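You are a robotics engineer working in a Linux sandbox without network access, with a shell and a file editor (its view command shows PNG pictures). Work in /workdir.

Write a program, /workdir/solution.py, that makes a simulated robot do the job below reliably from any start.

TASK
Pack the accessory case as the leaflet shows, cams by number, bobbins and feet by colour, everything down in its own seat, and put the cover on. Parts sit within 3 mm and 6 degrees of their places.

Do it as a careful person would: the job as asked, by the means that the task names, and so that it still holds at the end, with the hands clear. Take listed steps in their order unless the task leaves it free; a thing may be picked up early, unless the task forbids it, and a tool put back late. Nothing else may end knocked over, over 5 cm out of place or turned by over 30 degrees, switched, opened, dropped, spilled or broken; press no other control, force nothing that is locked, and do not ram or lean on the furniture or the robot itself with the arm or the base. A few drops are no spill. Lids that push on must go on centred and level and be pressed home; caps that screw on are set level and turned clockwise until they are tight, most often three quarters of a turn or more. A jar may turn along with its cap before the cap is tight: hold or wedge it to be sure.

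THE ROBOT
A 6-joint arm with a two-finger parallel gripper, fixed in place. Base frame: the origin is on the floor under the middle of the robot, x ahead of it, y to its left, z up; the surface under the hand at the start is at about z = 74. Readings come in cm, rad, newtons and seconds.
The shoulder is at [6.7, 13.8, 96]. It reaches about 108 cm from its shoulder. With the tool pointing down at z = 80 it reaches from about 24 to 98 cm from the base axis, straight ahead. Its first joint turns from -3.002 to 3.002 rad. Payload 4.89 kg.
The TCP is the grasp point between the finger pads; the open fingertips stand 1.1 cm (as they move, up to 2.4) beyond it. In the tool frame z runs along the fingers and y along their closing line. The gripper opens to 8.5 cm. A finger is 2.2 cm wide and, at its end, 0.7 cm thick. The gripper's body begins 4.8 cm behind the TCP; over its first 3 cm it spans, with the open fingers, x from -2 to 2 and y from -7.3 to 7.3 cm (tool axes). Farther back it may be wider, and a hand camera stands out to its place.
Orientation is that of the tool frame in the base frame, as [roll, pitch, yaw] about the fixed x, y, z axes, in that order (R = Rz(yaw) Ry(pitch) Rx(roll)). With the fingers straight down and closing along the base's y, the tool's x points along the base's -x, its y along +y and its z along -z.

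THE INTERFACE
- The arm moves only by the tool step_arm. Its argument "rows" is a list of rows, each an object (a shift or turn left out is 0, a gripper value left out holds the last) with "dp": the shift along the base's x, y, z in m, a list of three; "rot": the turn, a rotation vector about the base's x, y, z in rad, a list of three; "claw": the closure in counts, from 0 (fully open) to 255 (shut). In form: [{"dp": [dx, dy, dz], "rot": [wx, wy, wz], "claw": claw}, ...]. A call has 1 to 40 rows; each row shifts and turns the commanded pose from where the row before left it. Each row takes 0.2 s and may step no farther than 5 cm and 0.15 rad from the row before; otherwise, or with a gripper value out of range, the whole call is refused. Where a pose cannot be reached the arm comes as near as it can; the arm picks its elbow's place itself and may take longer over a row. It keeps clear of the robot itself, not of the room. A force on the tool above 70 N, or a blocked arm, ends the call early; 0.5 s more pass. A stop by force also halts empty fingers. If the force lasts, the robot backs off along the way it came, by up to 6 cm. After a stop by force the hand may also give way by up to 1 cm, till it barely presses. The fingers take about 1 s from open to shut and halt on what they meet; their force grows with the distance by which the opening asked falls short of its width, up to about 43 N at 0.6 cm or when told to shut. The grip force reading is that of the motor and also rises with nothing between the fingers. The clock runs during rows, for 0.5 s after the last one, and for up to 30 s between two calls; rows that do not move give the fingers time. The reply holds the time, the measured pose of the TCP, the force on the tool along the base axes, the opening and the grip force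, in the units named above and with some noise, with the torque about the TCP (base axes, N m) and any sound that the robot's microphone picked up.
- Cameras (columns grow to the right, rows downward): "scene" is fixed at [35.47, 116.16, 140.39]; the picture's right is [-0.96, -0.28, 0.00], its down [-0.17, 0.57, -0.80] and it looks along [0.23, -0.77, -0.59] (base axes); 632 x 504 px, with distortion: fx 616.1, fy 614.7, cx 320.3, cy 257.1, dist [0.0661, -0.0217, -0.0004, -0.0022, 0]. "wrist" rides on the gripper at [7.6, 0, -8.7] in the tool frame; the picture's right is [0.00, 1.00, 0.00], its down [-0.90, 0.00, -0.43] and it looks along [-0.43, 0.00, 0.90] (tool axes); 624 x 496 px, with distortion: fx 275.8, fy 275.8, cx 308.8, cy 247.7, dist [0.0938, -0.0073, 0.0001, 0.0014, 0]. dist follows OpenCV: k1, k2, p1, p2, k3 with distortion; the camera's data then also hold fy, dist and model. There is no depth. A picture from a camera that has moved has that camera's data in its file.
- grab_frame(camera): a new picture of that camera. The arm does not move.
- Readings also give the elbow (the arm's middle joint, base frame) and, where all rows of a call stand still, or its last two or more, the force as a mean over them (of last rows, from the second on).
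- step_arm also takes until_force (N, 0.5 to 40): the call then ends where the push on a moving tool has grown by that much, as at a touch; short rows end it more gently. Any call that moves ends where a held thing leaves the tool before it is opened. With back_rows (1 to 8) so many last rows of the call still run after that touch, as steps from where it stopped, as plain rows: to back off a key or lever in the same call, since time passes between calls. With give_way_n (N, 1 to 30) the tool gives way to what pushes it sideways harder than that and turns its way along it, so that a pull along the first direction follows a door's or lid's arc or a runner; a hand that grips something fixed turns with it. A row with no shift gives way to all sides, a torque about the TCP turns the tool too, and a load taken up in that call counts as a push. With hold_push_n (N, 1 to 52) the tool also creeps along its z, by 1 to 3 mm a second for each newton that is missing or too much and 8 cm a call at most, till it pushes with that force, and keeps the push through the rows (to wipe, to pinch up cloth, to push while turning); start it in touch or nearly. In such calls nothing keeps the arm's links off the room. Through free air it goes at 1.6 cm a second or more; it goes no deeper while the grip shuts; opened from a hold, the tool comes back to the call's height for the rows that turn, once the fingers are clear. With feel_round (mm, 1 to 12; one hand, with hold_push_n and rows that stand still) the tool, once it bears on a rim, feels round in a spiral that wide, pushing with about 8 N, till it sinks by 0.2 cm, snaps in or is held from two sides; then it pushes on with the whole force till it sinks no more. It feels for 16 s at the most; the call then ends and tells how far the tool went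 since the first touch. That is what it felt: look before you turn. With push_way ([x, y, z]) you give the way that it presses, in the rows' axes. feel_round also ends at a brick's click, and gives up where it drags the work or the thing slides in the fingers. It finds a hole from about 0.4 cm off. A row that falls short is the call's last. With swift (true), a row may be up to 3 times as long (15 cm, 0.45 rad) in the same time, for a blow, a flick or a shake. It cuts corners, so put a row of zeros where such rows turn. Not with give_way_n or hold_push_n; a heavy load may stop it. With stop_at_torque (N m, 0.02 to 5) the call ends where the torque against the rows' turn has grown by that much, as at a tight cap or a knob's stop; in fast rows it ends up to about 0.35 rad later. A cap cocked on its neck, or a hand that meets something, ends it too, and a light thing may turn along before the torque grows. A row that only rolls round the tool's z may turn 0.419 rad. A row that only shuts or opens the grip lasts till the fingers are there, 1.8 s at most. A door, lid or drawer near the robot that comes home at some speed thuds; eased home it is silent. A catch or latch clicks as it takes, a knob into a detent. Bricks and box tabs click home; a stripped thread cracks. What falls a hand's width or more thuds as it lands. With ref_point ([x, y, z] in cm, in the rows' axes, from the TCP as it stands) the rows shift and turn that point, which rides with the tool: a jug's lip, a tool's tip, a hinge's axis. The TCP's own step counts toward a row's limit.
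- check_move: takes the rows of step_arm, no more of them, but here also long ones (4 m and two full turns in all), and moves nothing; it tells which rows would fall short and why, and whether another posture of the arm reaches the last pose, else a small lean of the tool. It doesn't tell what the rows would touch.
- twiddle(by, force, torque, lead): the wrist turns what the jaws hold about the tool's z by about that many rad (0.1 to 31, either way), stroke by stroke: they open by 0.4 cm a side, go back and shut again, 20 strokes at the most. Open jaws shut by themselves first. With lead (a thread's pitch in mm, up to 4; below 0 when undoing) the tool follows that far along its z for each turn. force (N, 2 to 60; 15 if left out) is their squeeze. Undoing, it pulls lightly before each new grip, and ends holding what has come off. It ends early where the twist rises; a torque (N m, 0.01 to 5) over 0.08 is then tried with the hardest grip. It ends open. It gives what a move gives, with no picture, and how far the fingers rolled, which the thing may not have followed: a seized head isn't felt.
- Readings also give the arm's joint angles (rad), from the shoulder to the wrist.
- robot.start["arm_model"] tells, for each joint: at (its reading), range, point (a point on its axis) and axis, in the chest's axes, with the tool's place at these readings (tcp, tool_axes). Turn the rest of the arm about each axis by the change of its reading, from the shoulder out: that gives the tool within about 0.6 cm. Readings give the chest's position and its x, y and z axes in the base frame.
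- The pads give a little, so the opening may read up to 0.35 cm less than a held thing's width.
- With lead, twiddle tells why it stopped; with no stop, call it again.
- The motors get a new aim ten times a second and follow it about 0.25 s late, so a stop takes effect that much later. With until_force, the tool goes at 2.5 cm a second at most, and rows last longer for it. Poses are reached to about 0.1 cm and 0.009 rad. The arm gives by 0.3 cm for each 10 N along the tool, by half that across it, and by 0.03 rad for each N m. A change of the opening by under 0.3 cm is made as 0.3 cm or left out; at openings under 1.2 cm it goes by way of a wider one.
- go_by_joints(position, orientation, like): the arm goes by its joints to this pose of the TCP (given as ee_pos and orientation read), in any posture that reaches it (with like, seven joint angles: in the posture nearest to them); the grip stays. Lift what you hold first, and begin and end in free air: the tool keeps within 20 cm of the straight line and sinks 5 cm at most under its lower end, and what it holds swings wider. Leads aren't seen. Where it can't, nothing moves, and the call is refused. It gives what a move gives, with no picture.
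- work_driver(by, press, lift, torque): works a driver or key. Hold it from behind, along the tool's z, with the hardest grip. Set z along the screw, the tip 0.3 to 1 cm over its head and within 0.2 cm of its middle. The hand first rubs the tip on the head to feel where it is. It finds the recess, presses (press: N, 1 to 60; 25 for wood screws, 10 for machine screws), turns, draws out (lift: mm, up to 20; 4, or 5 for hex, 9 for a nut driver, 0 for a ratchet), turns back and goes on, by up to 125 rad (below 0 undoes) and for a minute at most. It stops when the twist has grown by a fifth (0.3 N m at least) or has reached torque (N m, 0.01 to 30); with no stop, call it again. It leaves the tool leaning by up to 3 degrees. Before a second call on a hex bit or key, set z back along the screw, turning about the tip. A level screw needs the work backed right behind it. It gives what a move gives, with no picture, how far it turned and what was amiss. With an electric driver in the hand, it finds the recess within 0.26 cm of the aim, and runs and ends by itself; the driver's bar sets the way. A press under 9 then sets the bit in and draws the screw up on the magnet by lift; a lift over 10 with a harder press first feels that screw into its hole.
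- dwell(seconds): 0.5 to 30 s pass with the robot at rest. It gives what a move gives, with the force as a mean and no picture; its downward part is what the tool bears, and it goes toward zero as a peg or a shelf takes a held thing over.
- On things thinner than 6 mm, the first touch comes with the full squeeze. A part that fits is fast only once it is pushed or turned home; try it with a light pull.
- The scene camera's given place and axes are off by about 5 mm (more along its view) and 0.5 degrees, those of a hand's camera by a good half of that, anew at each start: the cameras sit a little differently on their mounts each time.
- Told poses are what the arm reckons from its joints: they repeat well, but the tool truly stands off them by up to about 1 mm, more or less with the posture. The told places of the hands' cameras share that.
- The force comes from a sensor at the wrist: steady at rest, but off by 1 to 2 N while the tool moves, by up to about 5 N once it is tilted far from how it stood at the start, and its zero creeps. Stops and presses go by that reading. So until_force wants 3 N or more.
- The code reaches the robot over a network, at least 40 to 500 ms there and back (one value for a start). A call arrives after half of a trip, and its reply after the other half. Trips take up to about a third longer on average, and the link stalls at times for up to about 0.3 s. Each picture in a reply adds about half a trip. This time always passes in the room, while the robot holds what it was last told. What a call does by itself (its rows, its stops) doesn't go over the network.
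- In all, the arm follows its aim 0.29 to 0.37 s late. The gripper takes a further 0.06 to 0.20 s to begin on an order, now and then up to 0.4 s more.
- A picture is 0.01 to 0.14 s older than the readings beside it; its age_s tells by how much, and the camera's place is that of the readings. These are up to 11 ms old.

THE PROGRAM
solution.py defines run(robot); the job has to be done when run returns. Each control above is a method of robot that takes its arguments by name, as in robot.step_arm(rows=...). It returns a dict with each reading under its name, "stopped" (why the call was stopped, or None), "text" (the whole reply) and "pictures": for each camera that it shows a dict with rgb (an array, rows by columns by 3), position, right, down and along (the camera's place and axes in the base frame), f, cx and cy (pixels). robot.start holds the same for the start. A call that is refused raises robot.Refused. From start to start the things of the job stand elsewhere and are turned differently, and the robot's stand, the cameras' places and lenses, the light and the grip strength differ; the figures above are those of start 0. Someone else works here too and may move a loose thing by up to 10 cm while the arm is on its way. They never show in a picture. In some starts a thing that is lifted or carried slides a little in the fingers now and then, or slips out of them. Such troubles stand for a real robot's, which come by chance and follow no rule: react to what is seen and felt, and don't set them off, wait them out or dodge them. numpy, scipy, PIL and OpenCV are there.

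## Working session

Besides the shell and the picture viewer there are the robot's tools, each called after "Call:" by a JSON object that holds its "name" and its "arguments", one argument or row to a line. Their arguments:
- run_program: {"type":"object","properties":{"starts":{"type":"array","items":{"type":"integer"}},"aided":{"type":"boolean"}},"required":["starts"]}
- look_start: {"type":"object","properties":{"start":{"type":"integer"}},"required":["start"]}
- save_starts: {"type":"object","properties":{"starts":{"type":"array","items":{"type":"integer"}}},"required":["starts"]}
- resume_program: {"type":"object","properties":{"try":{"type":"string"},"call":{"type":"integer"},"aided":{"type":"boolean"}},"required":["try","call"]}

Start 0 reads:
time: 0.0
ee_pos: [56.36, 10.92, 106.58]
orientation: [3.141, 0.0, -3.142]
contact_force: [0.0, 0.0, 0.0]
wrist_torque: [0.0, 0.0, 0.0]
finger_gap: 8.53
gripper_force: 0.0
joint angles: [-0.051, 0.031, 0.0, 1.737, 1.768, 1.571, -0.049]
elbow: [7.4, 0.6, 138.5]
chest position: [-0.0, 0.03, 96.01]
chest axes: [[1.0, 0.0004, 0.0], [-0.0004, 1.0, 0.0], [0.0, 0.0, 1.0]]
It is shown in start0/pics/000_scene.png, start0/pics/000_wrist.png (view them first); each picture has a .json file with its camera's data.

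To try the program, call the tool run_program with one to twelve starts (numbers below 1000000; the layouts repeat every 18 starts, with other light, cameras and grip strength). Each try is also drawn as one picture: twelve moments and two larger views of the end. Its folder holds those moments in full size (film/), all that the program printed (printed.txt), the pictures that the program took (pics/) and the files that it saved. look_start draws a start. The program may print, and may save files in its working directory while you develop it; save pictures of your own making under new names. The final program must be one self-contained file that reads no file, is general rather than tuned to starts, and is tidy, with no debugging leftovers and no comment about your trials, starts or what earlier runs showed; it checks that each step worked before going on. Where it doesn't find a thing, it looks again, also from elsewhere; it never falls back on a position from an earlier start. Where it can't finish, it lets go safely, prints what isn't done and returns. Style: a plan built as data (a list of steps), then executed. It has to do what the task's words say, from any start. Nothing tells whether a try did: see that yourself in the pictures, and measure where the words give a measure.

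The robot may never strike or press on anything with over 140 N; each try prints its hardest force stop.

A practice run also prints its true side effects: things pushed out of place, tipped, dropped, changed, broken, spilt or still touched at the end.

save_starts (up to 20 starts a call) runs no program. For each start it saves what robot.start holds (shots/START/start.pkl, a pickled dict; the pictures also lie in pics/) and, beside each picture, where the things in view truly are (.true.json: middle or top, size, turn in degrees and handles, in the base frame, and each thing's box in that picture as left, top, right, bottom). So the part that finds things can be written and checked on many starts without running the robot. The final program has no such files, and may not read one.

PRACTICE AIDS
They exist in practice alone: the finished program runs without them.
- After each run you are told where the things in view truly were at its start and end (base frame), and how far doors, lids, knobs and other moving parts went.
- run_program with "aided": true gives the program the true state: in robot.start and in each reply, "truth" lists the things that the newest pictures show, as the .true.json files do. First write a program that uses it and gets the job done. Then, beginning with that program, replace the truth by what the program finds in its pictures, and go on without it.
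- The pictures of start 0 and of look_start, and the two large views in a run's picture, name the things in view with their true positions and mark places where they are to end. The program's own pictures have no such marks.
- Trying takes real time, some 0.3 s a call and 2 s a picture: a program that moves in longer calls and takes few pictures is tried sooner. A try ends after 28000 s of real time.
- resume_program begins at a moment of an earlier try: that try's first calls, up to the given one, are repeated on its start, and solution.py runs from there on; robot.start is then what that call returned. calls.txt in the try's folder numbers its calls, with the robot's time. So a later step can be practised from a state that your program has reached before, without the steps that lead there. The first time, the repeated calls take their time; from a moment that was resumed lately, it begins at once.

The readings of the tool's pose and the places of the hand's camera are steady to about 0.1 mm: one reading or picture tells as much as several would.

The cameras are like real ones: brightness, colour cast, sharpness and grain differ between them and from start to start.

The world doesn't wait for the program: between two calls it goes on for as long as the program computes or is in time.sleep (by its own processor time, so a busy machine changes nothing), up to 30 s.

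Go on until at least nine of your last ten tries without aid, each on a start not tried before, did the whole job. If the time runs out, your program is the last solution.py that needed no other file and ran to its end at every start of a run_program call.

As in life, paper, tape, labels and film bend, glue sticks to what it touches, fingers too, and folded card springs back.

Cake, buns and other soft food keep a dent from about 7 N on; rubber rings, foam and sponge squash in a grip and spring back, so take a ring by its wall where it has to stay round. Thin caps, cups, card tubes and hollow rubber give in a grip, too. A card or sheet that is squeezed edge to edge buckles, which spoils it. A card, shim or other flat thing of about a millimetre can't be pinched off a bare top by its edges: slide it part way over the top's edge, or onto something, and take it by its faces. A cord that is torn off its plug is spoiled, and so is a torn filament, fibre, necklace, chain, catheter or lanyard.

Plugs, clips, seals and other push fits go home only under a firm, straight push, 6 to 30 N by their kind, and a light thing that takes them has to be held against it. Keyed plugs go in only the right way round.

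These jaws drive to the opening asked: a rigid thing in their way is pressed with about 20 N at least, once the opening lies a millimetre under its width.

```bash
cd /workdir; ls -laR . | head -50; cat start0/pics/*.json; nproc; free -g; python3 -c "import cv2, scipy, numpy; print(cv2.__version__, scipy.__version__, numpy.__version__)"
```

```text
.:
total 16
drwxr-xr-x  4 agent agent 4096 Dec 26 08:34 .
drwxr-xr-x 22 root  root  4096 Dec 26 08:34 ..
drwxr-xr-x  2 agent agent 4096 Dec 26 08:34 pics
drwxr-xr-x  3 agent agent 4096 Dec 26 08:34 start0

./pics:
total 8
drwxr-xr-x 2 agent agent 4096 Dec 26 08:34 .
drwxr-xr-x 4 agent agent 4096 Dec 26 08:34 ..

./start0:
total 12
drwxr-xr-x 3 agent agent 4096 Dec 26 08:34 .
drwxr-xr-x 4 agent agent 4096 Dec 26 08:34 ..
drwxr-xr-x 2 agent agent 4096 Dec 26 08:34 pics

./start0/pics:
total 844
drwxr-xr-x 2 agent agent   4096 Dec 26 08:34 .
drwxr-xr-x 3 agent agent   4096 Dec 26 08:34 ..
-rw-r--r-- 1 agent agent    278 Jan  1  1970 000_scene.json
-rw-r--r-- 1 agent agent 443395 Jan  1  1970 000_scene.png
-rw-r--r-- 1 agent agent    269 Jan  1  1970 000_wrist.json
-rw-r--r-- 1 agent agent 398137 Jan  1  1970 000_wrist.png
{"position": [35.47, 116.16, 140.39], "right": [-0.9589, -0.2838, 0.0], "down": [-0.1686, 0.5694, -0.8046], "along": [0.2284, -0.7715, -0.5938], "f": 616.1, "cx": 320.3, "cy": 257.1, "fy": 614.7, "dist": [0.0661, -0.0217, -0.0004, -0.0022, 0], "model": "radial", "age_s": 0.066}{"position": [48.81, 10.93, 115.32], "right": [-0.0002, 1.0, 0.0006], "down": [0.9027, -0.0, 0.4303], "along": [0.4303, 0.0006, -0.9027], "f": 275.8, "cx": 308.8, "cy": 247.7, "fy": 275.8, "dist": [0.0938, -0.0073, 0.0001, 0.0014, 0], "model": "radial", "age_s": 0.031}2
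               total        used        free      shared  buff/cache   available
Mem:               3           0           3           0           0           3
Swap:              0           0           0
4.12.0 1.16.1 2.3.5
```

View /workdir/start0/pics/000_scene.png

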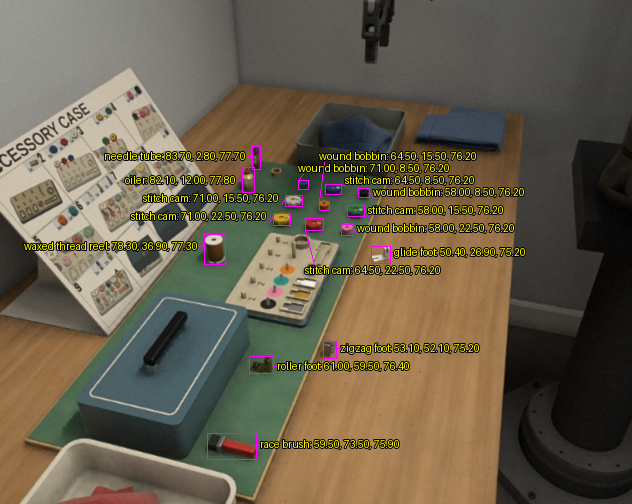

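View /workdir/start0/pics/000_wrist.png

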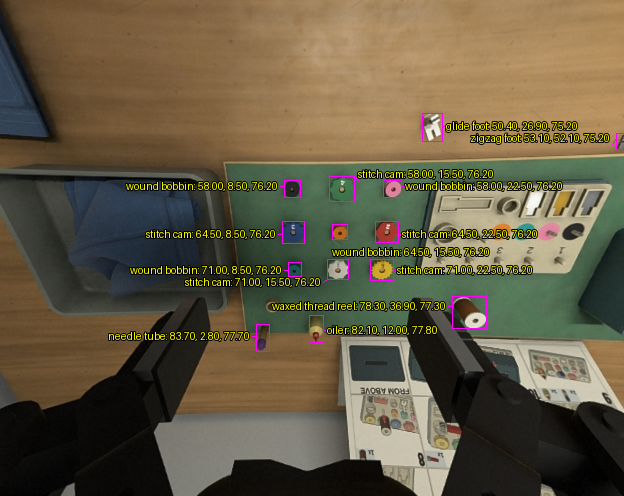

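Call:
{"name": "save_starts", "arguments": {
  "starts": [0,1,2,3,4,5,6,7,8,9,10,11,12,13,14,15,16,17]
}}

```text
shots/0: start.pkl, pics/000_scene.true.json, pics/000_wrist.true.json
shots/1: start.pkl, pics/000_scene.true.json, pics/000_wrist.true.json
shots/2: start.pkl, pics/000_scene.true.json, pics/000_wrist.true.json
shots/3: start.pkl, pics/000_scene.true.json, pics/000_wrist.true.json
shots/4: start.pkl, pics/000_scene.true.json, pics/000_wrist.true.json
shots/5: start.pkl, pics/000_scene.true.json, pics/000_wrist.true.json
shots/6: start.pkl, pics/000_scene.true.json, pics/000_wrist.true.json
shots/7: start.pkl, pics/000_scene.true.json, pics/000_wrist.true.json
shots/8: start.pkl, pics/000_scene.true.json, pics/000_wrist.true.json
shots/9: start.pkl, pics/000_scene.true.json, pics/000_wrist.true.json
shots/10: start.pkl, pics/000_scene.true.json, pics/000_wrist.true.json
shots/11: start.pkl, pics/000_scene.true.json, pics/000_wrist.true.json
shots/12: start.pkl, pics/000_scene.true.json, pics/000_wrist.true.json
shots/13: start.pkl, pics/000_scene.true.json, pics/000_wrist.true.json
shots/14: start.pkl, pics/000_scene.true.json, pics/000_wrist.true.json
shots/15: start.pkl, pics/000_scene.true.json, pics/000_wrist.true.json
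shots/16: start.pkl, pics/000_scene.true.json, pics/000_wrist.true.json
shots/17: start.pkl, pics/000_scene.true.json, pics/000_wrist.true.json
```

Call:
{"name": "look_start", "arguments": {
  "start": 1
}}

```text
time: 0.0
ee_pos: [42.14, 26.99, 107.06]
orientation: [-3.141, 0.0, -3.141]
contact_force: [0.0, 0.0, 0.0]
wrist_torque: [0.0, 0.0, 0.0]
finger_gap: 8.52
gripper_force: 0.1
joint angles: [0.34, -0.131, 0.0, 1.878, 1.747, 1.571, 0.34]
elbow: [0.6, -1.19, 138.1]
chest position: [0.0, 0.01, 95.99]
chest axes: [[1.0, 0.0, 0.0], [0.0, 1.0, 0.0], [0.0, 0.0, 1.0]]
pictures: runs/002_start1/pics/000_scene.png, runs/002_start1/pics/000_wrist.png
```

```bash
cd /workdir; ls shots/0 shots/0/pics; cat shots/0/pics/000_scene.true.json; echo; python3 -c "
import pickle
d=pickle.load(open('shots/0/start.pkl','rb'))
for k,v in d.items():
    if k!='pictures': print(k, repr(v))
for k,v in d['pictures'].items():
    print(k,{a:(b if a!='rgb' else b.shape) for a,b in v.items()})
"
```

```text
shots/0:
pics
start.pkl

shots/0/pics:
000_scene.json
000_scene.png
000_scene.true.json
000_wrist.json
000_wrist.png
000_wrist.true.json
{"time_s": 0.0, "things": [{"name": "stitch cam", "centre": [71.0, 15.5, 76.2], "size": [3.3, 3.3, 0.8], "yaw": -90.0, "tilt": 0, "foot_top_z": [75.8, 76.6], "box": [285, 195, 302, 206]}, {"name": "stitch cam", "centre": [64.5, 22.5, 76.2], "size": [3.3, 3.3, 0.8], "yaw": -90.0, "tilt": 0, "foot_top_z": [75.8, 76.6], "box": [305, 218, 323, 230]}, {"name": "stitch cam", "centre": [64.5, 8.5, 76.2], "size": [3.3, 3.3, 0.8], "yaw": -90.0, "tilt": 0, "foot_top_z": [75.8, 76.6], "box": [325, 184, 341, 194]}, {"name": "stitch cam", "centre": [58.0, 15.5, 76.2], "size": [3.3, 3.3, 0.8], "yaw": -90.0, "tilt": 0, "foot_top_z": [75.8, 76.6], "box": [347, 205, 364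, 216]}, {"name": "stitch cam", "centre": [71.0, 22.5, 76.2], "size": [3.3, 3.3, 0.8], "yaw": -90.0, "tilt": 0, "foot_top_z": [75.8, 76.6], "box": [273, 213, 290, 225]}, {"name": "wound bobbin", "centre": [58.0, 8.5, 76.2], "size": [2.1, 2.1, 1.1], "yaw": -90.0, "tilt": 0, "foot_top_z": [75.7, 76.8], "box": [358, 188, 369, 197]}, {"name": "wound bobbin", "centre": [58.0, 22.5, 76.2], "size": [2.1, 2.1, 1.1], "yaw": -90.0, "tilt": 0, "foot_top_z": [75.7, 76.8], "box": [341, 224, 353, 235]}, {"name": "wound bobbin", "centre": [71.0, 8.5, 76.2], "size": [2.1, 2.1, 1.1], "yaw": -90.0, "tilt": 0, "foot_top_z": [75.7, 76.8], "box": [298, 180, 308, 189]}, {"name": "wound bobbin", "centre": [64.5, 15.5, 76.2], "size": [2.1, 2.1, 1.1], "yaw": -90.0, "tilt": 0, "foot_top_z": [75.7, 76.8], "box": [319, 201, 329, 210]}, {"name": "zigzag foot", "centre": [53.1, 52.1, 75.2], "size": [1.6, 3.1, 2.4], "yaw": 3.0, "tilt": 0, "foot_top_z": [74.0, 76.4], "box": [323, 341, 336, 358]}, {"name": "roller foot", "centre": [61.0, 59.5, 76.4], "size": [1.6, 3.1, 2.4], "yaw": 90.0, "tilt": 0, "foot_top_z": [75.2, 77.6], "box": [249, 356, 273, 373]}, {"name": "glide foot", "centre": [50.4, 26.9, 75.2], "size": [1.6, 3.1, 2.4], "yaw": 120.0, "tilt": 0, "foot_top_z": [74.0, 76.4], "box": [371, 246, 390, 263]}, {"name": "waxed thread reel", "centre": [78.3, 36.9, 77.3], "size": [3.0, 3.0, 4.2], "yaw": 149.0, "tilt": 0, "foot_top_z": [75.2, 79.4], "box": [204, 234, 225, 264]}, {"name": "oiler", "centre": [82.1, 12.0, 77.8], "size": [2.4, 2.4, 5.2], "yaw": 130.0, "tilt": 0, "foot_top_z": [75.2, 80.4], "box": [242, 167, 254, 192]}, {"name": "needle tube", "centre": [83.7, 2.8, 77.7], "size": [1.5, 1.5, 5.0], "yaw": 132.0, "tilt": 0, "foot_top_z": [75.2, 80.2], "box": [252, 146, 260, 169]}, {"name": "race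 brush", "centre": [59.5, 73.5, 75.9], "size": [6.0, 1.6, 1.4], "yaw": 0.0, "tilt": 0, "foot_top_z": [75.2, 76.6], "box": [207, 433, 256, 459]}]}
stopped None
text 'time: 0.0\nee_pos: [56.36, 10.92, 106.58]\norientation: [3.141, 0.0, -3.142]\ncontact_force: [0.0, 0.0, 0.0]\nwrist_torque: [0.0, 0.0, 0.0]\nfinger_gap: 8.53\ngripper_force: 0.0\njoint angles: [-0.051, 0.031, 0.0, 1.737, 1.768, 1.571, -0.049]\nelbow: [7.4, 0.6, 138.5]\nchest position: [-0.0, 0.03, 96.01]\nchest axes: [[1.0, 0.0004, 0.0], [-0.0004, 1.0, 0.0], [0.0, 0.0, 1.0]]'
time 0.0
ee_pos [56.36, 10.92, 106.58]
orientation [3.141, 0.0, -3.142]
contact_force [0.0, 0.0, 0.0]
wrist_torque [0.0, 0.0, 0.0]
finger_gap 8.53
gripper_force 0.0
joint angles [-0.051, 0.031, 0.0, 1.737, 1.768, 1.571, -0.049]
elbow [7.4, 0.6, 138.5]
chest position [-0.0, 0.03, 96.01]
chest axes [[1.0, 0.0004, 0.0], [-0.0004, 1.0, 0.0], [0.0, 0.0, 1.0]]
arm_model {'at': [-0.04974, 0.03159, 0.0, 1.73748, 1.76872, 1.5708, -0.04939], 'range': [[-2.96706, 2.96706], [-1.65806, 1.95477], [0.0, 0.0], [0.03491, 2.86234], [-1.15192, 4.76475], [-2.96706, 2.96706], [-3.05433, 3.05433]], 'point': [[6.0, 0.0, 0.0], [6.69, 13.78, 0.0], [6.69, 13.78, 0.0], [7.37, 0.63, 42.48], [45.76, -1.28, 34.76], [46.39, 11.4, 34.76], [56.38, 10.9, 24.76]], 'axis': [[0.0, 0.0, 1.0], [0.0498, 0.9988, 0.0], [0.0, 0.0, 0.0], [0.0498, 0.9988, 0.0], [-0.0498, -0.9988, 0.0], [-0.9988, 0.0498, 0.0003], [-0.0003, 0.0, -1.0]], 'slides': [False, False, False, False, False, False, False], 'tcp': [56.37, 10.9, 10.56], 'tool_axes': [[-1.0, 0.0004, 0.0003], [0.0004, 1.0, 0.0], [-0.0003, 0.0, -1.0]]}
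scene {'position': array([ 35.47, 116.16, 140.39]), 'right': array([-0.9589, -0.2838,  0.    ]), 'down': array([-0.1686,  0.5694, -0.8046]), 'along': array([ 0.2284, -0.7715, -0.5938]), 'f': 616.1, 'cx': 320.3, 'cy': 257.1, 'fy': 614.7, 'dist': array([ 0.0661, -0.0217, -0.0004, -0.0022,  0.    ]), 'model': 'radial', 'age_s': 0.066, 'rgb': (504, 632, 3)}
wrist {'position': array([ 48.81,  10.93, 115.32]), 'right': array([-2.e-04,  1.e+00,  6.e-04]), 'down': array([ 0.9027, -0.    ,  0.4303]), 'along': array([ 4.303e-01,  6.000e-04, -9.027e-01]), 'f': 275.8, 'cx': 308.8, 'cy': 247.7, 'fy': 275.8, 'dist': array([ 0.0938, -0.0073,  0.0001,  0.0014,  0.    ]), 'model': 'radial', 'age_s': 0.031, 'rgb': (496, 624, 3)}
```

View /workdir/runs/002_start1/pics/000_scene.png

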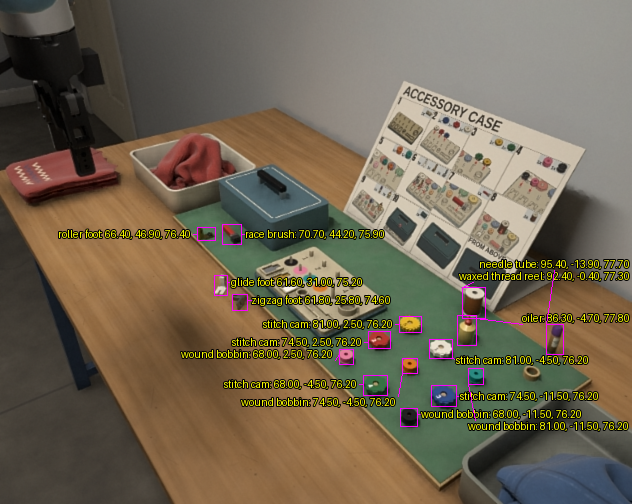

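View /workdir/runs/002_start1/pics/000_wrist.png

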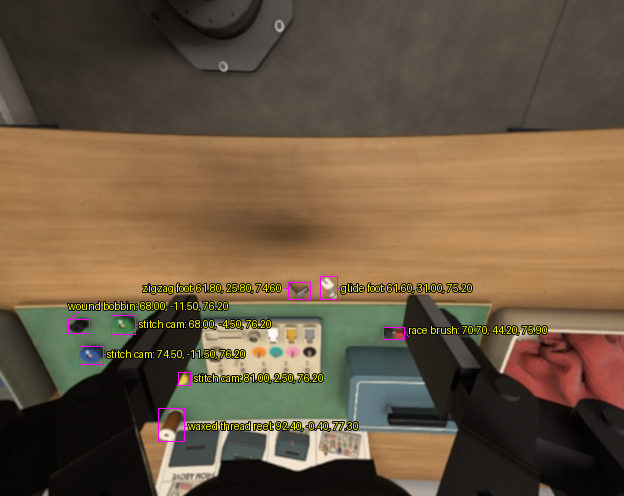

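```bash
cd /workdir; python3 -c "
import pickle, json, numpy as np, cv2
for cam in ['scene','wrist']:
  for part in range(3):
    ims=[]
    for s in range(part*6,part*6+6):
        d=pickle.load(open(f'shots/{s}/start.pkl','rb'))
        im=d['pictures'][cam]['rgb'][:,:,::-1].copy()
        im=cv2.resize(im,(632,504))
        cv2.putText(im,str(s),(10,30),0,1,(0,255,255),2)
        ims.append(im)
    cv2.imwrite(f'pics/m_{cam}_{part}.png',np.vstack([np.hstack(ims[:3]),np.hstack(ims[3:])]))
for s in range(18):
    d=pickle.load(open(f'shots/{s}/start.pkl','rb'))
    print('START',s,d['ee_pos'],d['orientation'],d['chest position'], d['pictures']['scene']['position'], d['pictures']['scene']['rgb'].shape, d['pictures']['wrist']['rgb'].shape,d['pictures']['wrist']['f'], d['pictures']['wrist']['position']-d['ee_pos'])
    seen={}
    for cam in ['scene','wrist']:
        for t in json.load(open(f'shots/{s}/pics/000_{cam}.true.json'))['things']:
            seen[(t['name'],tuple(t['centre']))]=t
    for t in seen.values(): print('   ',t['name'],t['centre'],t['size'],t['yaw'],t['tilt'],t['foot_top_z'])
" > /tmp/o.txt; grep START /tmp/o.txt; head -120 /tmp/o.txt
```

```text
START 0 [56.36, 10.92, 106.58] [3.141, 0.0, -3.142] [-0.0, 0.03, 96.01] [ 35.47 116.16 140.39] (504, 632, 3) (496, 624, 3) 275.8 [-7.55  0.01  8.74]
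START 1 [42.14, 26.99, 107.06] [-3.141, 0.0, -3.141] [0.0, 0.01, 95.99] [ 27.71 -48.6  138.64] (504, 632, 3) (496, 624, 3) 275.8 [-7.67  0.04  8.77]
START 2 [40.71, 45.26, 109.69] [3.141, 0.0, -3.14] [0.01, 0.01, 96.01] [  4.32 -33.55 146.51] (504, 632, 3) (496, 624, 3) 275.8 [-7.59  0.01  8.73]
START 3 [54.99, 10.65, 100.38] [3.142, 0.0, -3.142] [0.01, -0.01, 96.02] [ 54.52  33.99 179.26] (504, 632, 3) (496, 624, 3) 275.8 [-7.58 -0.04  8.75]
START 4 [40.12, 44.1, 102.7] [3.141, -0.002, -3.14] [-0.0, 0.0, 95.99] [ 30.83 -34.9  136.5 ] (504, 632, 3) (496, 624, 3) 275.8 [-7.66  0.01  8.75]
START 5 [52.9, 18.47, 104.5] [-3.141, 0.0, 3.142] [0.01, 0.01, 96.01] [  2.27  96.48 139.99] (504, 632, 3) (496, 624, 3) 275.8 [-7.62 -0.06  8.78]
START 6 [40.55, 25.7, 107.74] [3.141, 0.002, -3.14] [0.02, -0.01, 96.02] [ 50.02 -40.49 138.82] (504, 632, 3) (496, 624, 3) 275.8 [-7.6  -0.04  8.73]
START 7 [46.07, -10.74, 107.2] [-3.14, 0.0, -3.14] [-0.01, -0.01, 95.99] [  8.62  88.33 138.56] (504, 632, 3) (496, 624, 3) 275.8 [-7.67  0.02  8.75]
START 8 [49.74, 26.45, 101.04] [-3.14, 0.0, -3.14] [-0.01, 0.0, 96.01] [ -8.03  95.18 140.08] (504, 632, 3) (496, 624, 3) 275.8 [-7.66 -0.03  8.73]
START 9 [55.84, 4.89, 106.91] [3.141, 0.0, 3.141] [0.0, 0.01, 96.01] [ 18.92  78.57 155.1 ] (504, 632, 3) (496, 624, 3) 275.8 [-7.66  0.05  8.79]
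START 10 [55.24, 9.61, 108.93] [3.139, 0.003, 3.141] [0.0, 0.01, 96.0] [ 35.67  89.83 144.15] (504, 632, 3) (496, 624, 3) 275.8 [-7.72  0.05  8.73]
START 11 [56.96, -20.48, 107.86] [3.142, 0.0, -3.14] [0.0, -0.0, 96.0] [ 13.28 -42.72 127.17] (504, 632, 3) (496, 624, 3) 275.8 [-7.6   0.03  8.75]
START 12 [54.63, 13.38, 105.51] [-3.14, 0.0, 3.142] [-0.0, -0.01, 95.99] [ 60.08  -6.43 171.77] (504, 632, 3) (496, 624, 3) 275.8 [-7.65  0.05  8.76]
START 13 [34.36, 54.53, 99.31] [-3.141, 0.0, 3.142] [0.0, -0.02, 96.01] [ 40.24 -21.11 162.32] (504, 632, 3) (496, 624, 3) 275.8 [-7.66 -0.06  8.77]
START 14 [46.45, -21.41, 104.77] [-3.141, 0.0, -3.142] [0.02, 0.0, 96.0] [ 11.77 -50.6  113.58] (504, 632, 3) (496, 624, 3) 275.8 [-7.6   0.02  8.73]
START 15 [29.09, 46.07, 109.59] [3.14, 0.0, 3.142] [0.01, 0.0, 95.99] [ 32.44 -35.28 144.3 ] (504, 632, 3) (496, 624, 3) 275.8 [-7.61  0.01  8.77]
START 16 [53.65, -17.42, 101.82] [3.141, 0.0, -3.141] [0.01, -0.01, 95.99] [ 35.14  21.57 179.11] (504, 632, 3) (496, 624, 3) 275.8 [-7.64 -0.03  8.75]
START 17 [53.94, 15.17, 101.56] [3.14, -0.002, -3.138] [0.0, 0.02, 96.0] [ 20.89  84.9  155.33] (504, 632, 3) (496, 624, 3) 275.8 [-7.59  0.01  8.77]
START 0 [56.36, 10.92, 106.58] [3.141, 0.0, -3.142] [-0.0, 0.03, 96.01] [ 35.47 116.16 140.39] (504, 632, 3) (496, 624, 3) 275.8 [-7.55  0.01  8.74]
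    stitch cam [71.0, 15.5, 76.2] [3.3, 3.3, 0.8] -90.0 0 [75.8, 76.6]
    stitch cam [64.5, 22.5, 76.2] [3.3, 3.3, 0.8] -90.0 0 [75.8, 76.6]
    stitch cam [64.5, 8.5, 76.2] [3.3, 3.3, 0.8] -90.0 0 [75.8, 76.6]
    stitch cam [58.0, 15.5, 76.2] [3.3, 3.3, 0.8] -90.0 0 [75.8, 76.6]
    stitch cam [71.0, 22.5, 76.2] [3.3, 3.3, 0.8] -90.0 0 [75.8, 76.6]
    wound bobbin [58.0, 8.5, 76.2] [2.1, 2.1, 1.1] -90.0 0 [75.7, 76.8]
    wound bobbin [58.0, 22.5, 76.2] [2.1, 2.1, 1.1] -90.0 0 [75.7, 76.8]
    wound bobbin [71.0, 8.5, 76.2] [2.1, 2.1, 1.1] -90.0 0 [75.7, 76.8]
    wound bobbin [64.5, 15.5, 76.2] [2.1, 2.1, 1.1] -90.0 0 [75.7, 76.8]
    zigzag foot [53.1, 52.1, 75.2] [1.6, 3.1, 2.4] 3.0 0 [74.0, 76.4]
    roller foot [61.0, 59.5, 76.4] [1.6, 3.1, 2.4] 90.0 0 [75.2, 77.6]
    glide foot [50.4, 26.9, 75.2] [1.6, 3.1, 2.4] 120.0 0 [74.0, 76.4]
    waxed thread reel [78.3, 36.9, 77.3] [3.0, 3.0, 4.2] 149.0 0 [75.2, 79.4]
    oiler [82.1, 12.0, 77.8] [2.4, 2.4, 5.2] 130.0 0 [75.2, 80.4]
    needle tube [83.7, 2.8, 77.7] [1.5, 1.5, 5.0] 132.0 0 [75.2, 80.2]
    race brush [59.5, 73.5, 75.9] [6.0, 1.6, 1.4] 0.0 0 [75.2, 76.6]
START 1 [42.14, 26.99, 107.06] [-3.141, 0.0, -3.141] [0.0, 0.01, 95.99] [ 27.71 -48.6  138.64] (504, 632, 3) (496, 624, 3) 275.8 [-7.67  0.04  8.77]
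    stitch cam [81.0, -4.5, 76.2] [3.3, 3.3, 0.8] -90.0 0 [75.8, 76.6]
    stitch cam [74.5, 2.5, 76.2] [3.3, 3.3, 0.8] -90.0 0 [75.8, 76.6]
    stitch cam [74.5, -11.5, 76.2] [3.3, 3.3, 0.8] -90.0 0 [75.8, 76.6]
    stitch cam [68.0, -4.5, 76.2] [3.3, 3.3, 0.8] -90.0 0 [75.8, 76.6]
    stitch cam [81.0, 2.5, 76.2] [3.3, 3.3, 0.8] -90.0 0 [75.8, 76.6]
    wound bobbin [68.0, -11.5, 76.2] [2.1, 2.1, 1.1] -90.0 0 [75.7, 76.8]
    wound bobbin [68.0, 2.5, 76.2] [2.1, 2.1, 1.1] -90.0 0 [75.7, 76.8]
    wound bobbin [81.0, -11.5, 76.2] [2.1, 2.1, 1.1] -90.0 0 [75.7, 76.8]
    wound bobbin [74.5, -4.5, 76.2] [2.1, 2.1, 1.1] -90.0 0 [75.7, 76.8]
    zigzag foot [61.8, 25.8, 74.6] [1.6, 3.1, 2.4] 122.0 99 [73.7, 75.6]
    roller foot [66.4, 46.9, 76.4] [1.6, 3.1, 2.4] 87.0 0 [75.2, 77.6]
    glide foot [61.6, 31.0, 75.2] [1.6, 3.1, 2.4] -48.0 0 [74.0, 76.4]
    waxed thread reel [92.4, -0.4, 77.3] [3.0, 3.0, 4.2] 41.0 0 [75.2, 79.4]
    oiler [86.3, -4.7, 77.8] [2.4, 2.4, 5.2] 150.0 0 [75.2, 80.4]
    needle tube [95.4, -13.9, 77.7] [1.5, 1.5, 5.0] -11.0 0 [75.2, 80.2]
    race brush [70.7, 44.2, 75.9] [6.0, 1.6, 1.4] -93.0 0 [75.2, 76.6]
START 2 [40.71, 45.26, 109.69] [3.141, 0.0, -3.14] [0.01, 0.01, 96.01] [  4.32 -33.55 146.51] (504, 632, 3) (496, 624, 3) 275.8 [-7.59  0.01  8.73]
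    stitch cam [66.0, 5.5, 76.2] [3.3, 3.3, 0.8] -90.0 0 [75.8, 76.6]
    stitch cam [59.5, 12.5, 76.2] [3.3, 3.3, 0.8] -90.0 0 [75.8, 76.6]
    stitch cam [59.5, -1.5, 76.2] [3.3, 3.3, 0.8] -90.0 0 [75.8, 76.6]
    stitch cam [53.0, 5.5, 76.2] [3.3, 3.3, 0.8] -90.0 0 [75.8, 76.6]
    stitch cam [66.0, 12.5, 76.2] [3.3, 3.3, 0.8] -90.0 0 [75.8, 76.6]
    wound bobbin [53.0, -1.5, 76.2] [2.1, 2.1, 1.1] -90.0 0 [75.7, 76.8]
    wound bobbin [53.0, 12.5, 76.2] [2.1, 2.1, 1.1] -90.0 0 [75.7, 76.8]
    wound bobbin [66.0, -1.5, 76.2] [2.1, 2.1, 1.1] -90.0 0 [75.7, 76.8]
    wound bobbin [59.5, 5.5, 76.2] [2.1, 2.1, 1.1] -90.0 0 [75.7, 76.8]
    zigzag foot [44.6, 37.7, 75.2] [1.6, 3.1, 2.4] 8.0 0 [74.0, 76.4]
    roller foot [47.9, 25.6, 75.2] [1.6, 3.1, 2.4] -137.0 0 [74.0, 76.4]
    glide foot [51.9, 65.6, 76.4] [1.6, 3.1, 2.4] -143.0 0 [75.2, 77.6]
    waxed thread reel [75.4, 25.3, 77.3] [3.0, 3.0, 4.2] 39.0 0 [75.2, 79.4]
    oiler [76.8, 0.0, 77.8] [2.4, 2.4, 5.2] -12.0 0 [75.2, 80.4]
    needle tube [79.0, -7.2, 77.7] [1.5, 1.5, 5.0] 131.0 0 [75.2, 80.2]
    race brush [44.9, 41.8, 74.7] [6.0, 1.6, 1.4] 174.0 0 [74.0, 75.4]
START 3 [54.99, 10.65, 100.38] [3.142, 0.0, -3.142] [0.01, -0.01, 96.02] [ 54.52  33.99 179.26] (504, 632, 3) (496, 624, 3) 275.8 [-7.58 -0.04  8.75]
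    stitch cam [81.0, 10.5, 76.2] [3.3, 3.3, 0.8] -90.0 0 [75.8, 76.6]
    stitch cam [74.5, 17.5, 76.2] [3.3, 3.3, 0.8] -90.0 0 [75.8, 76.6]
    stitch cam [74.5, 3.5, 76.2] [3.3, 3.3, 0.8] -90.0 0 [75.8, 76.6]
    stitch cam [68.0, 10.5, 76.2] [3.3, 3.3, 0.8] -90.0 0 [75.8, 76.6]
    stitch cam [81.0, 17.5, 76.2] [3.3, 3.3, 0.8] -90.0 0 [75.8, 76.6]
    wound bobbin [68.0, 3.5, 76.2] [2.1, 2.1, 1.1] -90.0 0 [75.7, 76.8]
    wound bobbin [68.0, 17.5, 76.2] [2.1, 2.1, 1.1] -90.0 0 [75.7, 76.8]
    wound bobbin [81.0, 3.5, 76.2] [2.1, 2.1, 1.1] -90.0 0 [75.7, 76.8]
    wound bobbin [74.5, 10.5, 76.2] [2.1, 2.1, 1.1] -90.0 0 [75.7, 76.8]
    zigzag foot [71.3, 53.9, 76.4] [1.6, 3.1, 2.4] -36.0 0 [75.2, 77.6]
    roller foot [69.1, 48.2, 76.4] [1.6, 3.1, 2.4] -7.0 0 [75.2, 77.6]
    glide foot [61.9, 45.0, 75.2] [1.6, 3.1, 2.4] 58.0 0 [74.0, 76.4]
    waxed thread reel [87.9, 29.3, 77.3] [3.0, 3.0, 4.2] 8.0 0 [75.2, 79.4]
    oiler [94.1, 5.6, 77.8] [2.4, 2.4, 5.2] 77.0 0 [75.2, 80.4]
    needle tube [78.5, -0.4, 77.7] [1.5, 1.5, 5.0] -61.0 0 [75.2, 80.2]
    race brush [67.7, 70.6, 75.9] [6.0, 1.6, 1.4] 56.0 0 [75.2, 76.6]
START 4 [40.12, 44.1, 102.7] [3.141, -0.002, -3.14] [-0.0, 0.0, 95.99] [ 30.83 -34.9  136.5 ] (504, 632, 3) (496, 624, 3) 275.8 [-7.66  0.01  8.75]
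    stitch cam [71.0, 10.5, 76.2] [3.3, 3.3, 0.8] -90.0 0 [75.8, 76.6]
    stitch cam [64.5, 17.5, 76.2] [3.3, 3.3, 0.8] -90.0 0 [75.8, 76.6]
    stitch cam [64.5, 3.5, 76.2] [3.3, 3.3, 0.8] -90.0 0 [75.8, 76.6]
    stitch cam [58.0, 10.5, 76.2] [3.3, 3.3, 0.8] -90.0 0 [75.8, 76.6]
    stitch cam [71.0, 17.5, 76.2] [3.3, 3.3, 0.8] -90.0 0 [75.8, 76.6]
    wound bobbin [58.0, 3.5, 76.2] [2.1, 2.1, 1.1] -90.0 0 [75.7, 76.8]
    wound bobbin [58.0, 17.5, 76.2] [2.1, 2.1, 1.1] -90.0 0 [75.7, 76.8]
    wound bobbin [71.0, 3.5, 76.2] [2.1, 2.1, 1.1] -90.0 0 [75.7, 76.8]
    wound bobbin [64.5, 10.5, 76.2] [2.1, 2.1, 1.1] -90.0 0 [75.7, 76.8]
    zigzag foot [61.5, 63.4, 76.4] [1.6, 3.1, 2.4] 134.0 0 [75.2, 77.6]
    roller foot [54.7, 40.7, 76.4] [1.6, 3.1, 2.4] 29.0 0 [75.2, 77.6]
    glide foot [51.9, 29.9, 75.2] [1.6, 3.1, 2.4] 110.0 0 [74.0, 76.4]
    waxed thread reel [75.8, 39.1, 77.3] [3.0, 3.0, 4.2] 40.0 0 [75.2, 79.4]
    oiler [88.4, 9.4, 75.2] [2.4, 2.4, 5.2] -88.0 89 [73.5, 76.9]
    needle tube [69.0, -3.7, 77.7] [1.5, 1.5, 5.0] 101.0 0 [75.2, 80.2]
    race brush [56.9, 68.3, 75.9] [6.0, 1.6, 1.4] 171.0 0 [75.2, 76.6]
START 5 [52.9, 18.47, 104.5] [-3.141, 0.0, 3.142] [0.01, 0.01, 96.01] [  2.27  96.48 139.99] (504, 632, 3) (496, 624, 3) 275.8 [-7.62 -0.06  8.78]
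    stitch cam [71.0, 15.5, 76.2] [3.3, 3.3, 0.8] -90.0 0 [75.8, 76.6]
    stitch cam [64.5, 22.5, 76.2] [3.3, 3.3, 0.8] -90.0 0 [75.8, 76.6]
    stitch cam [64.5, 8.5, 76.2] [3.3, 3.3, 0.8] -90.0 0 [75.8, 76.6]
    stitch cam [58.0, 15.5, 76.2] [3.3, 3.3, 0.8] -90.0 0 [75.8, 76.6]
    stitch cam [71.0, 22.5, 76.2] [3.3, 3.3, 0.8] -90.0 0 [75.8, 76.6]
    wound bobbin [58.0, 8.5, 76.2] [2.1, 2.1, 1.1] -90.0 0 [75.7, 76.8]
    wound bobbin [58.0, 22.5, 76.2] [2.1, 2.1, 1.1] -90.0 0 [75.7, 76.8]
    wound bobbin [71.0, 8.5, 76.2] [2.1, 2.1, 1.1] -90.0 0 [75.7, 76.8]
    wound bobbin [64.5, 15.5, 76.2] [2.1, 2.1, 1.1] -90.0 0 [75.7, 76.8]
    zigzag foot [51.6, 53.9, 75.2] [1.6, 3.1, 2.4] -70.0 0 [74.0, 76.4]
    roller foot [56.2, 69.4, 76.4] [1.6, 3.1, 2.4] 89.0 0 [75.2, 77.6]
    glide foot [50.1, 34.6, 75.2] [1.6, 3.1, 2.4] 41.0 0 [74.0, 76.4]
    waxed thread reel [78.7, 25.6, 77.3] [3.0, 3.0, 4.2] 113.0 0 [75.2, 79.4]
    oiler [82.3, 7.1, 77.8] [2.4, 2.4, 5.2] 159.0 0 [75.2, 80.4]
    needle tube [83.0, 12.5, 77.7] [1.5, 1.5, 5.0] -154.0 0 [75.2, 80.2]
    race brush [57.5, 59.2, 75.9] [6.0, 1.6, 1.4] 24.0 0 [75.2, 76.6]
START 6 [40.55, 25.7, 107.74] [3.141, 0.002, -3.14] [0.02, -0.01, 96.02] [ 50.02 -40.49 138.82] (504, 632, 3) (496, 624, 3) 275.8 [-7.6  -0.04  8.73]
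    stitch cam [81.0, 10.5, 76.2] [3.3, 3.3, 0.8] -90.0 0 [75.8, 76.6]
    stitch cam [74.5, 17.5, 76.2] [3.3, 3.3, 0.8] -90.0 0 [75.8, 76.6]
    stitch cam [74.5, 3.5, 76.2] [3.3, 3.3, 0.8] -90.0 0 [75.8, 76.6]
    stitch cam [68.0, 10.5, 76.2] [3.3, 3.3, 0.8] -90.0 0 [75.8, 76.6]
    stitch cam [81.0, 17.5, 76.2] [3.3, 3.3, 0.8] -90.0 0 [75.8, 76.6]
    wound bobbin [68.0, 3.5, 76.2] [2.1, 2.1, 1.1] -90.0 0 [75.7, 76.8]
    wound bobbin [68.0, 17.5, 76.2] [2.1, 2.1, 1.1] -90.0 0 [75.7, 76.8]
    wound bobbin [81.0, 3.5, 76.2] [2.1, 2.1, 1.1] -90.0 0 [75.7, 76.8]
    wound bobbin [74.5, 10.5, 76.2] [2.1, 2.1, 1.1] -90.0 0 [75.7, 76.8]
    zigzag foot [60.9, 48.7, 75.2] [1.6, 3.1, 2.4] 81.0 0 [74.0, 76.4]
    roller foot [68.0, 61.8, 76.4] [1.6, 3.1, 2.4] -49.0 0 [75.2, 77.6]
    glide foot [62.2, 39.6, 75.2] [1.6, 3.1, 2.4] 146.0 0 [74.0, 76.4]
    waxed thread reel [92.3, 23.5, 77.3] [3.0, 3.0, 4.2] -60.0 0 [75.2, 79.4]
    oiler [77.8, -3.4, 77.8] [2.4, 2.4, 5.2] -99.0 0 [75.2, 80.4]
    needle tube [98.0, 9.5, 74.7] [1.5, 1.5, 5.0] -91.0 90 [73.7, 75.8]
    race brush [67.6, 71.1, 75.9] [6.0, 1.6, 1.4] 36.0 0 [75.2, 76.6]
START 7 [46.07, -10.74, 107.2] [-3.14, 0.0, -3.14] [-0.01, -0.01, 95.99] [  8.62  88.33 138.56] (504, 632, 3) (496, 624, 3) 275.8 [-7.67  0.02  8.75]
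```

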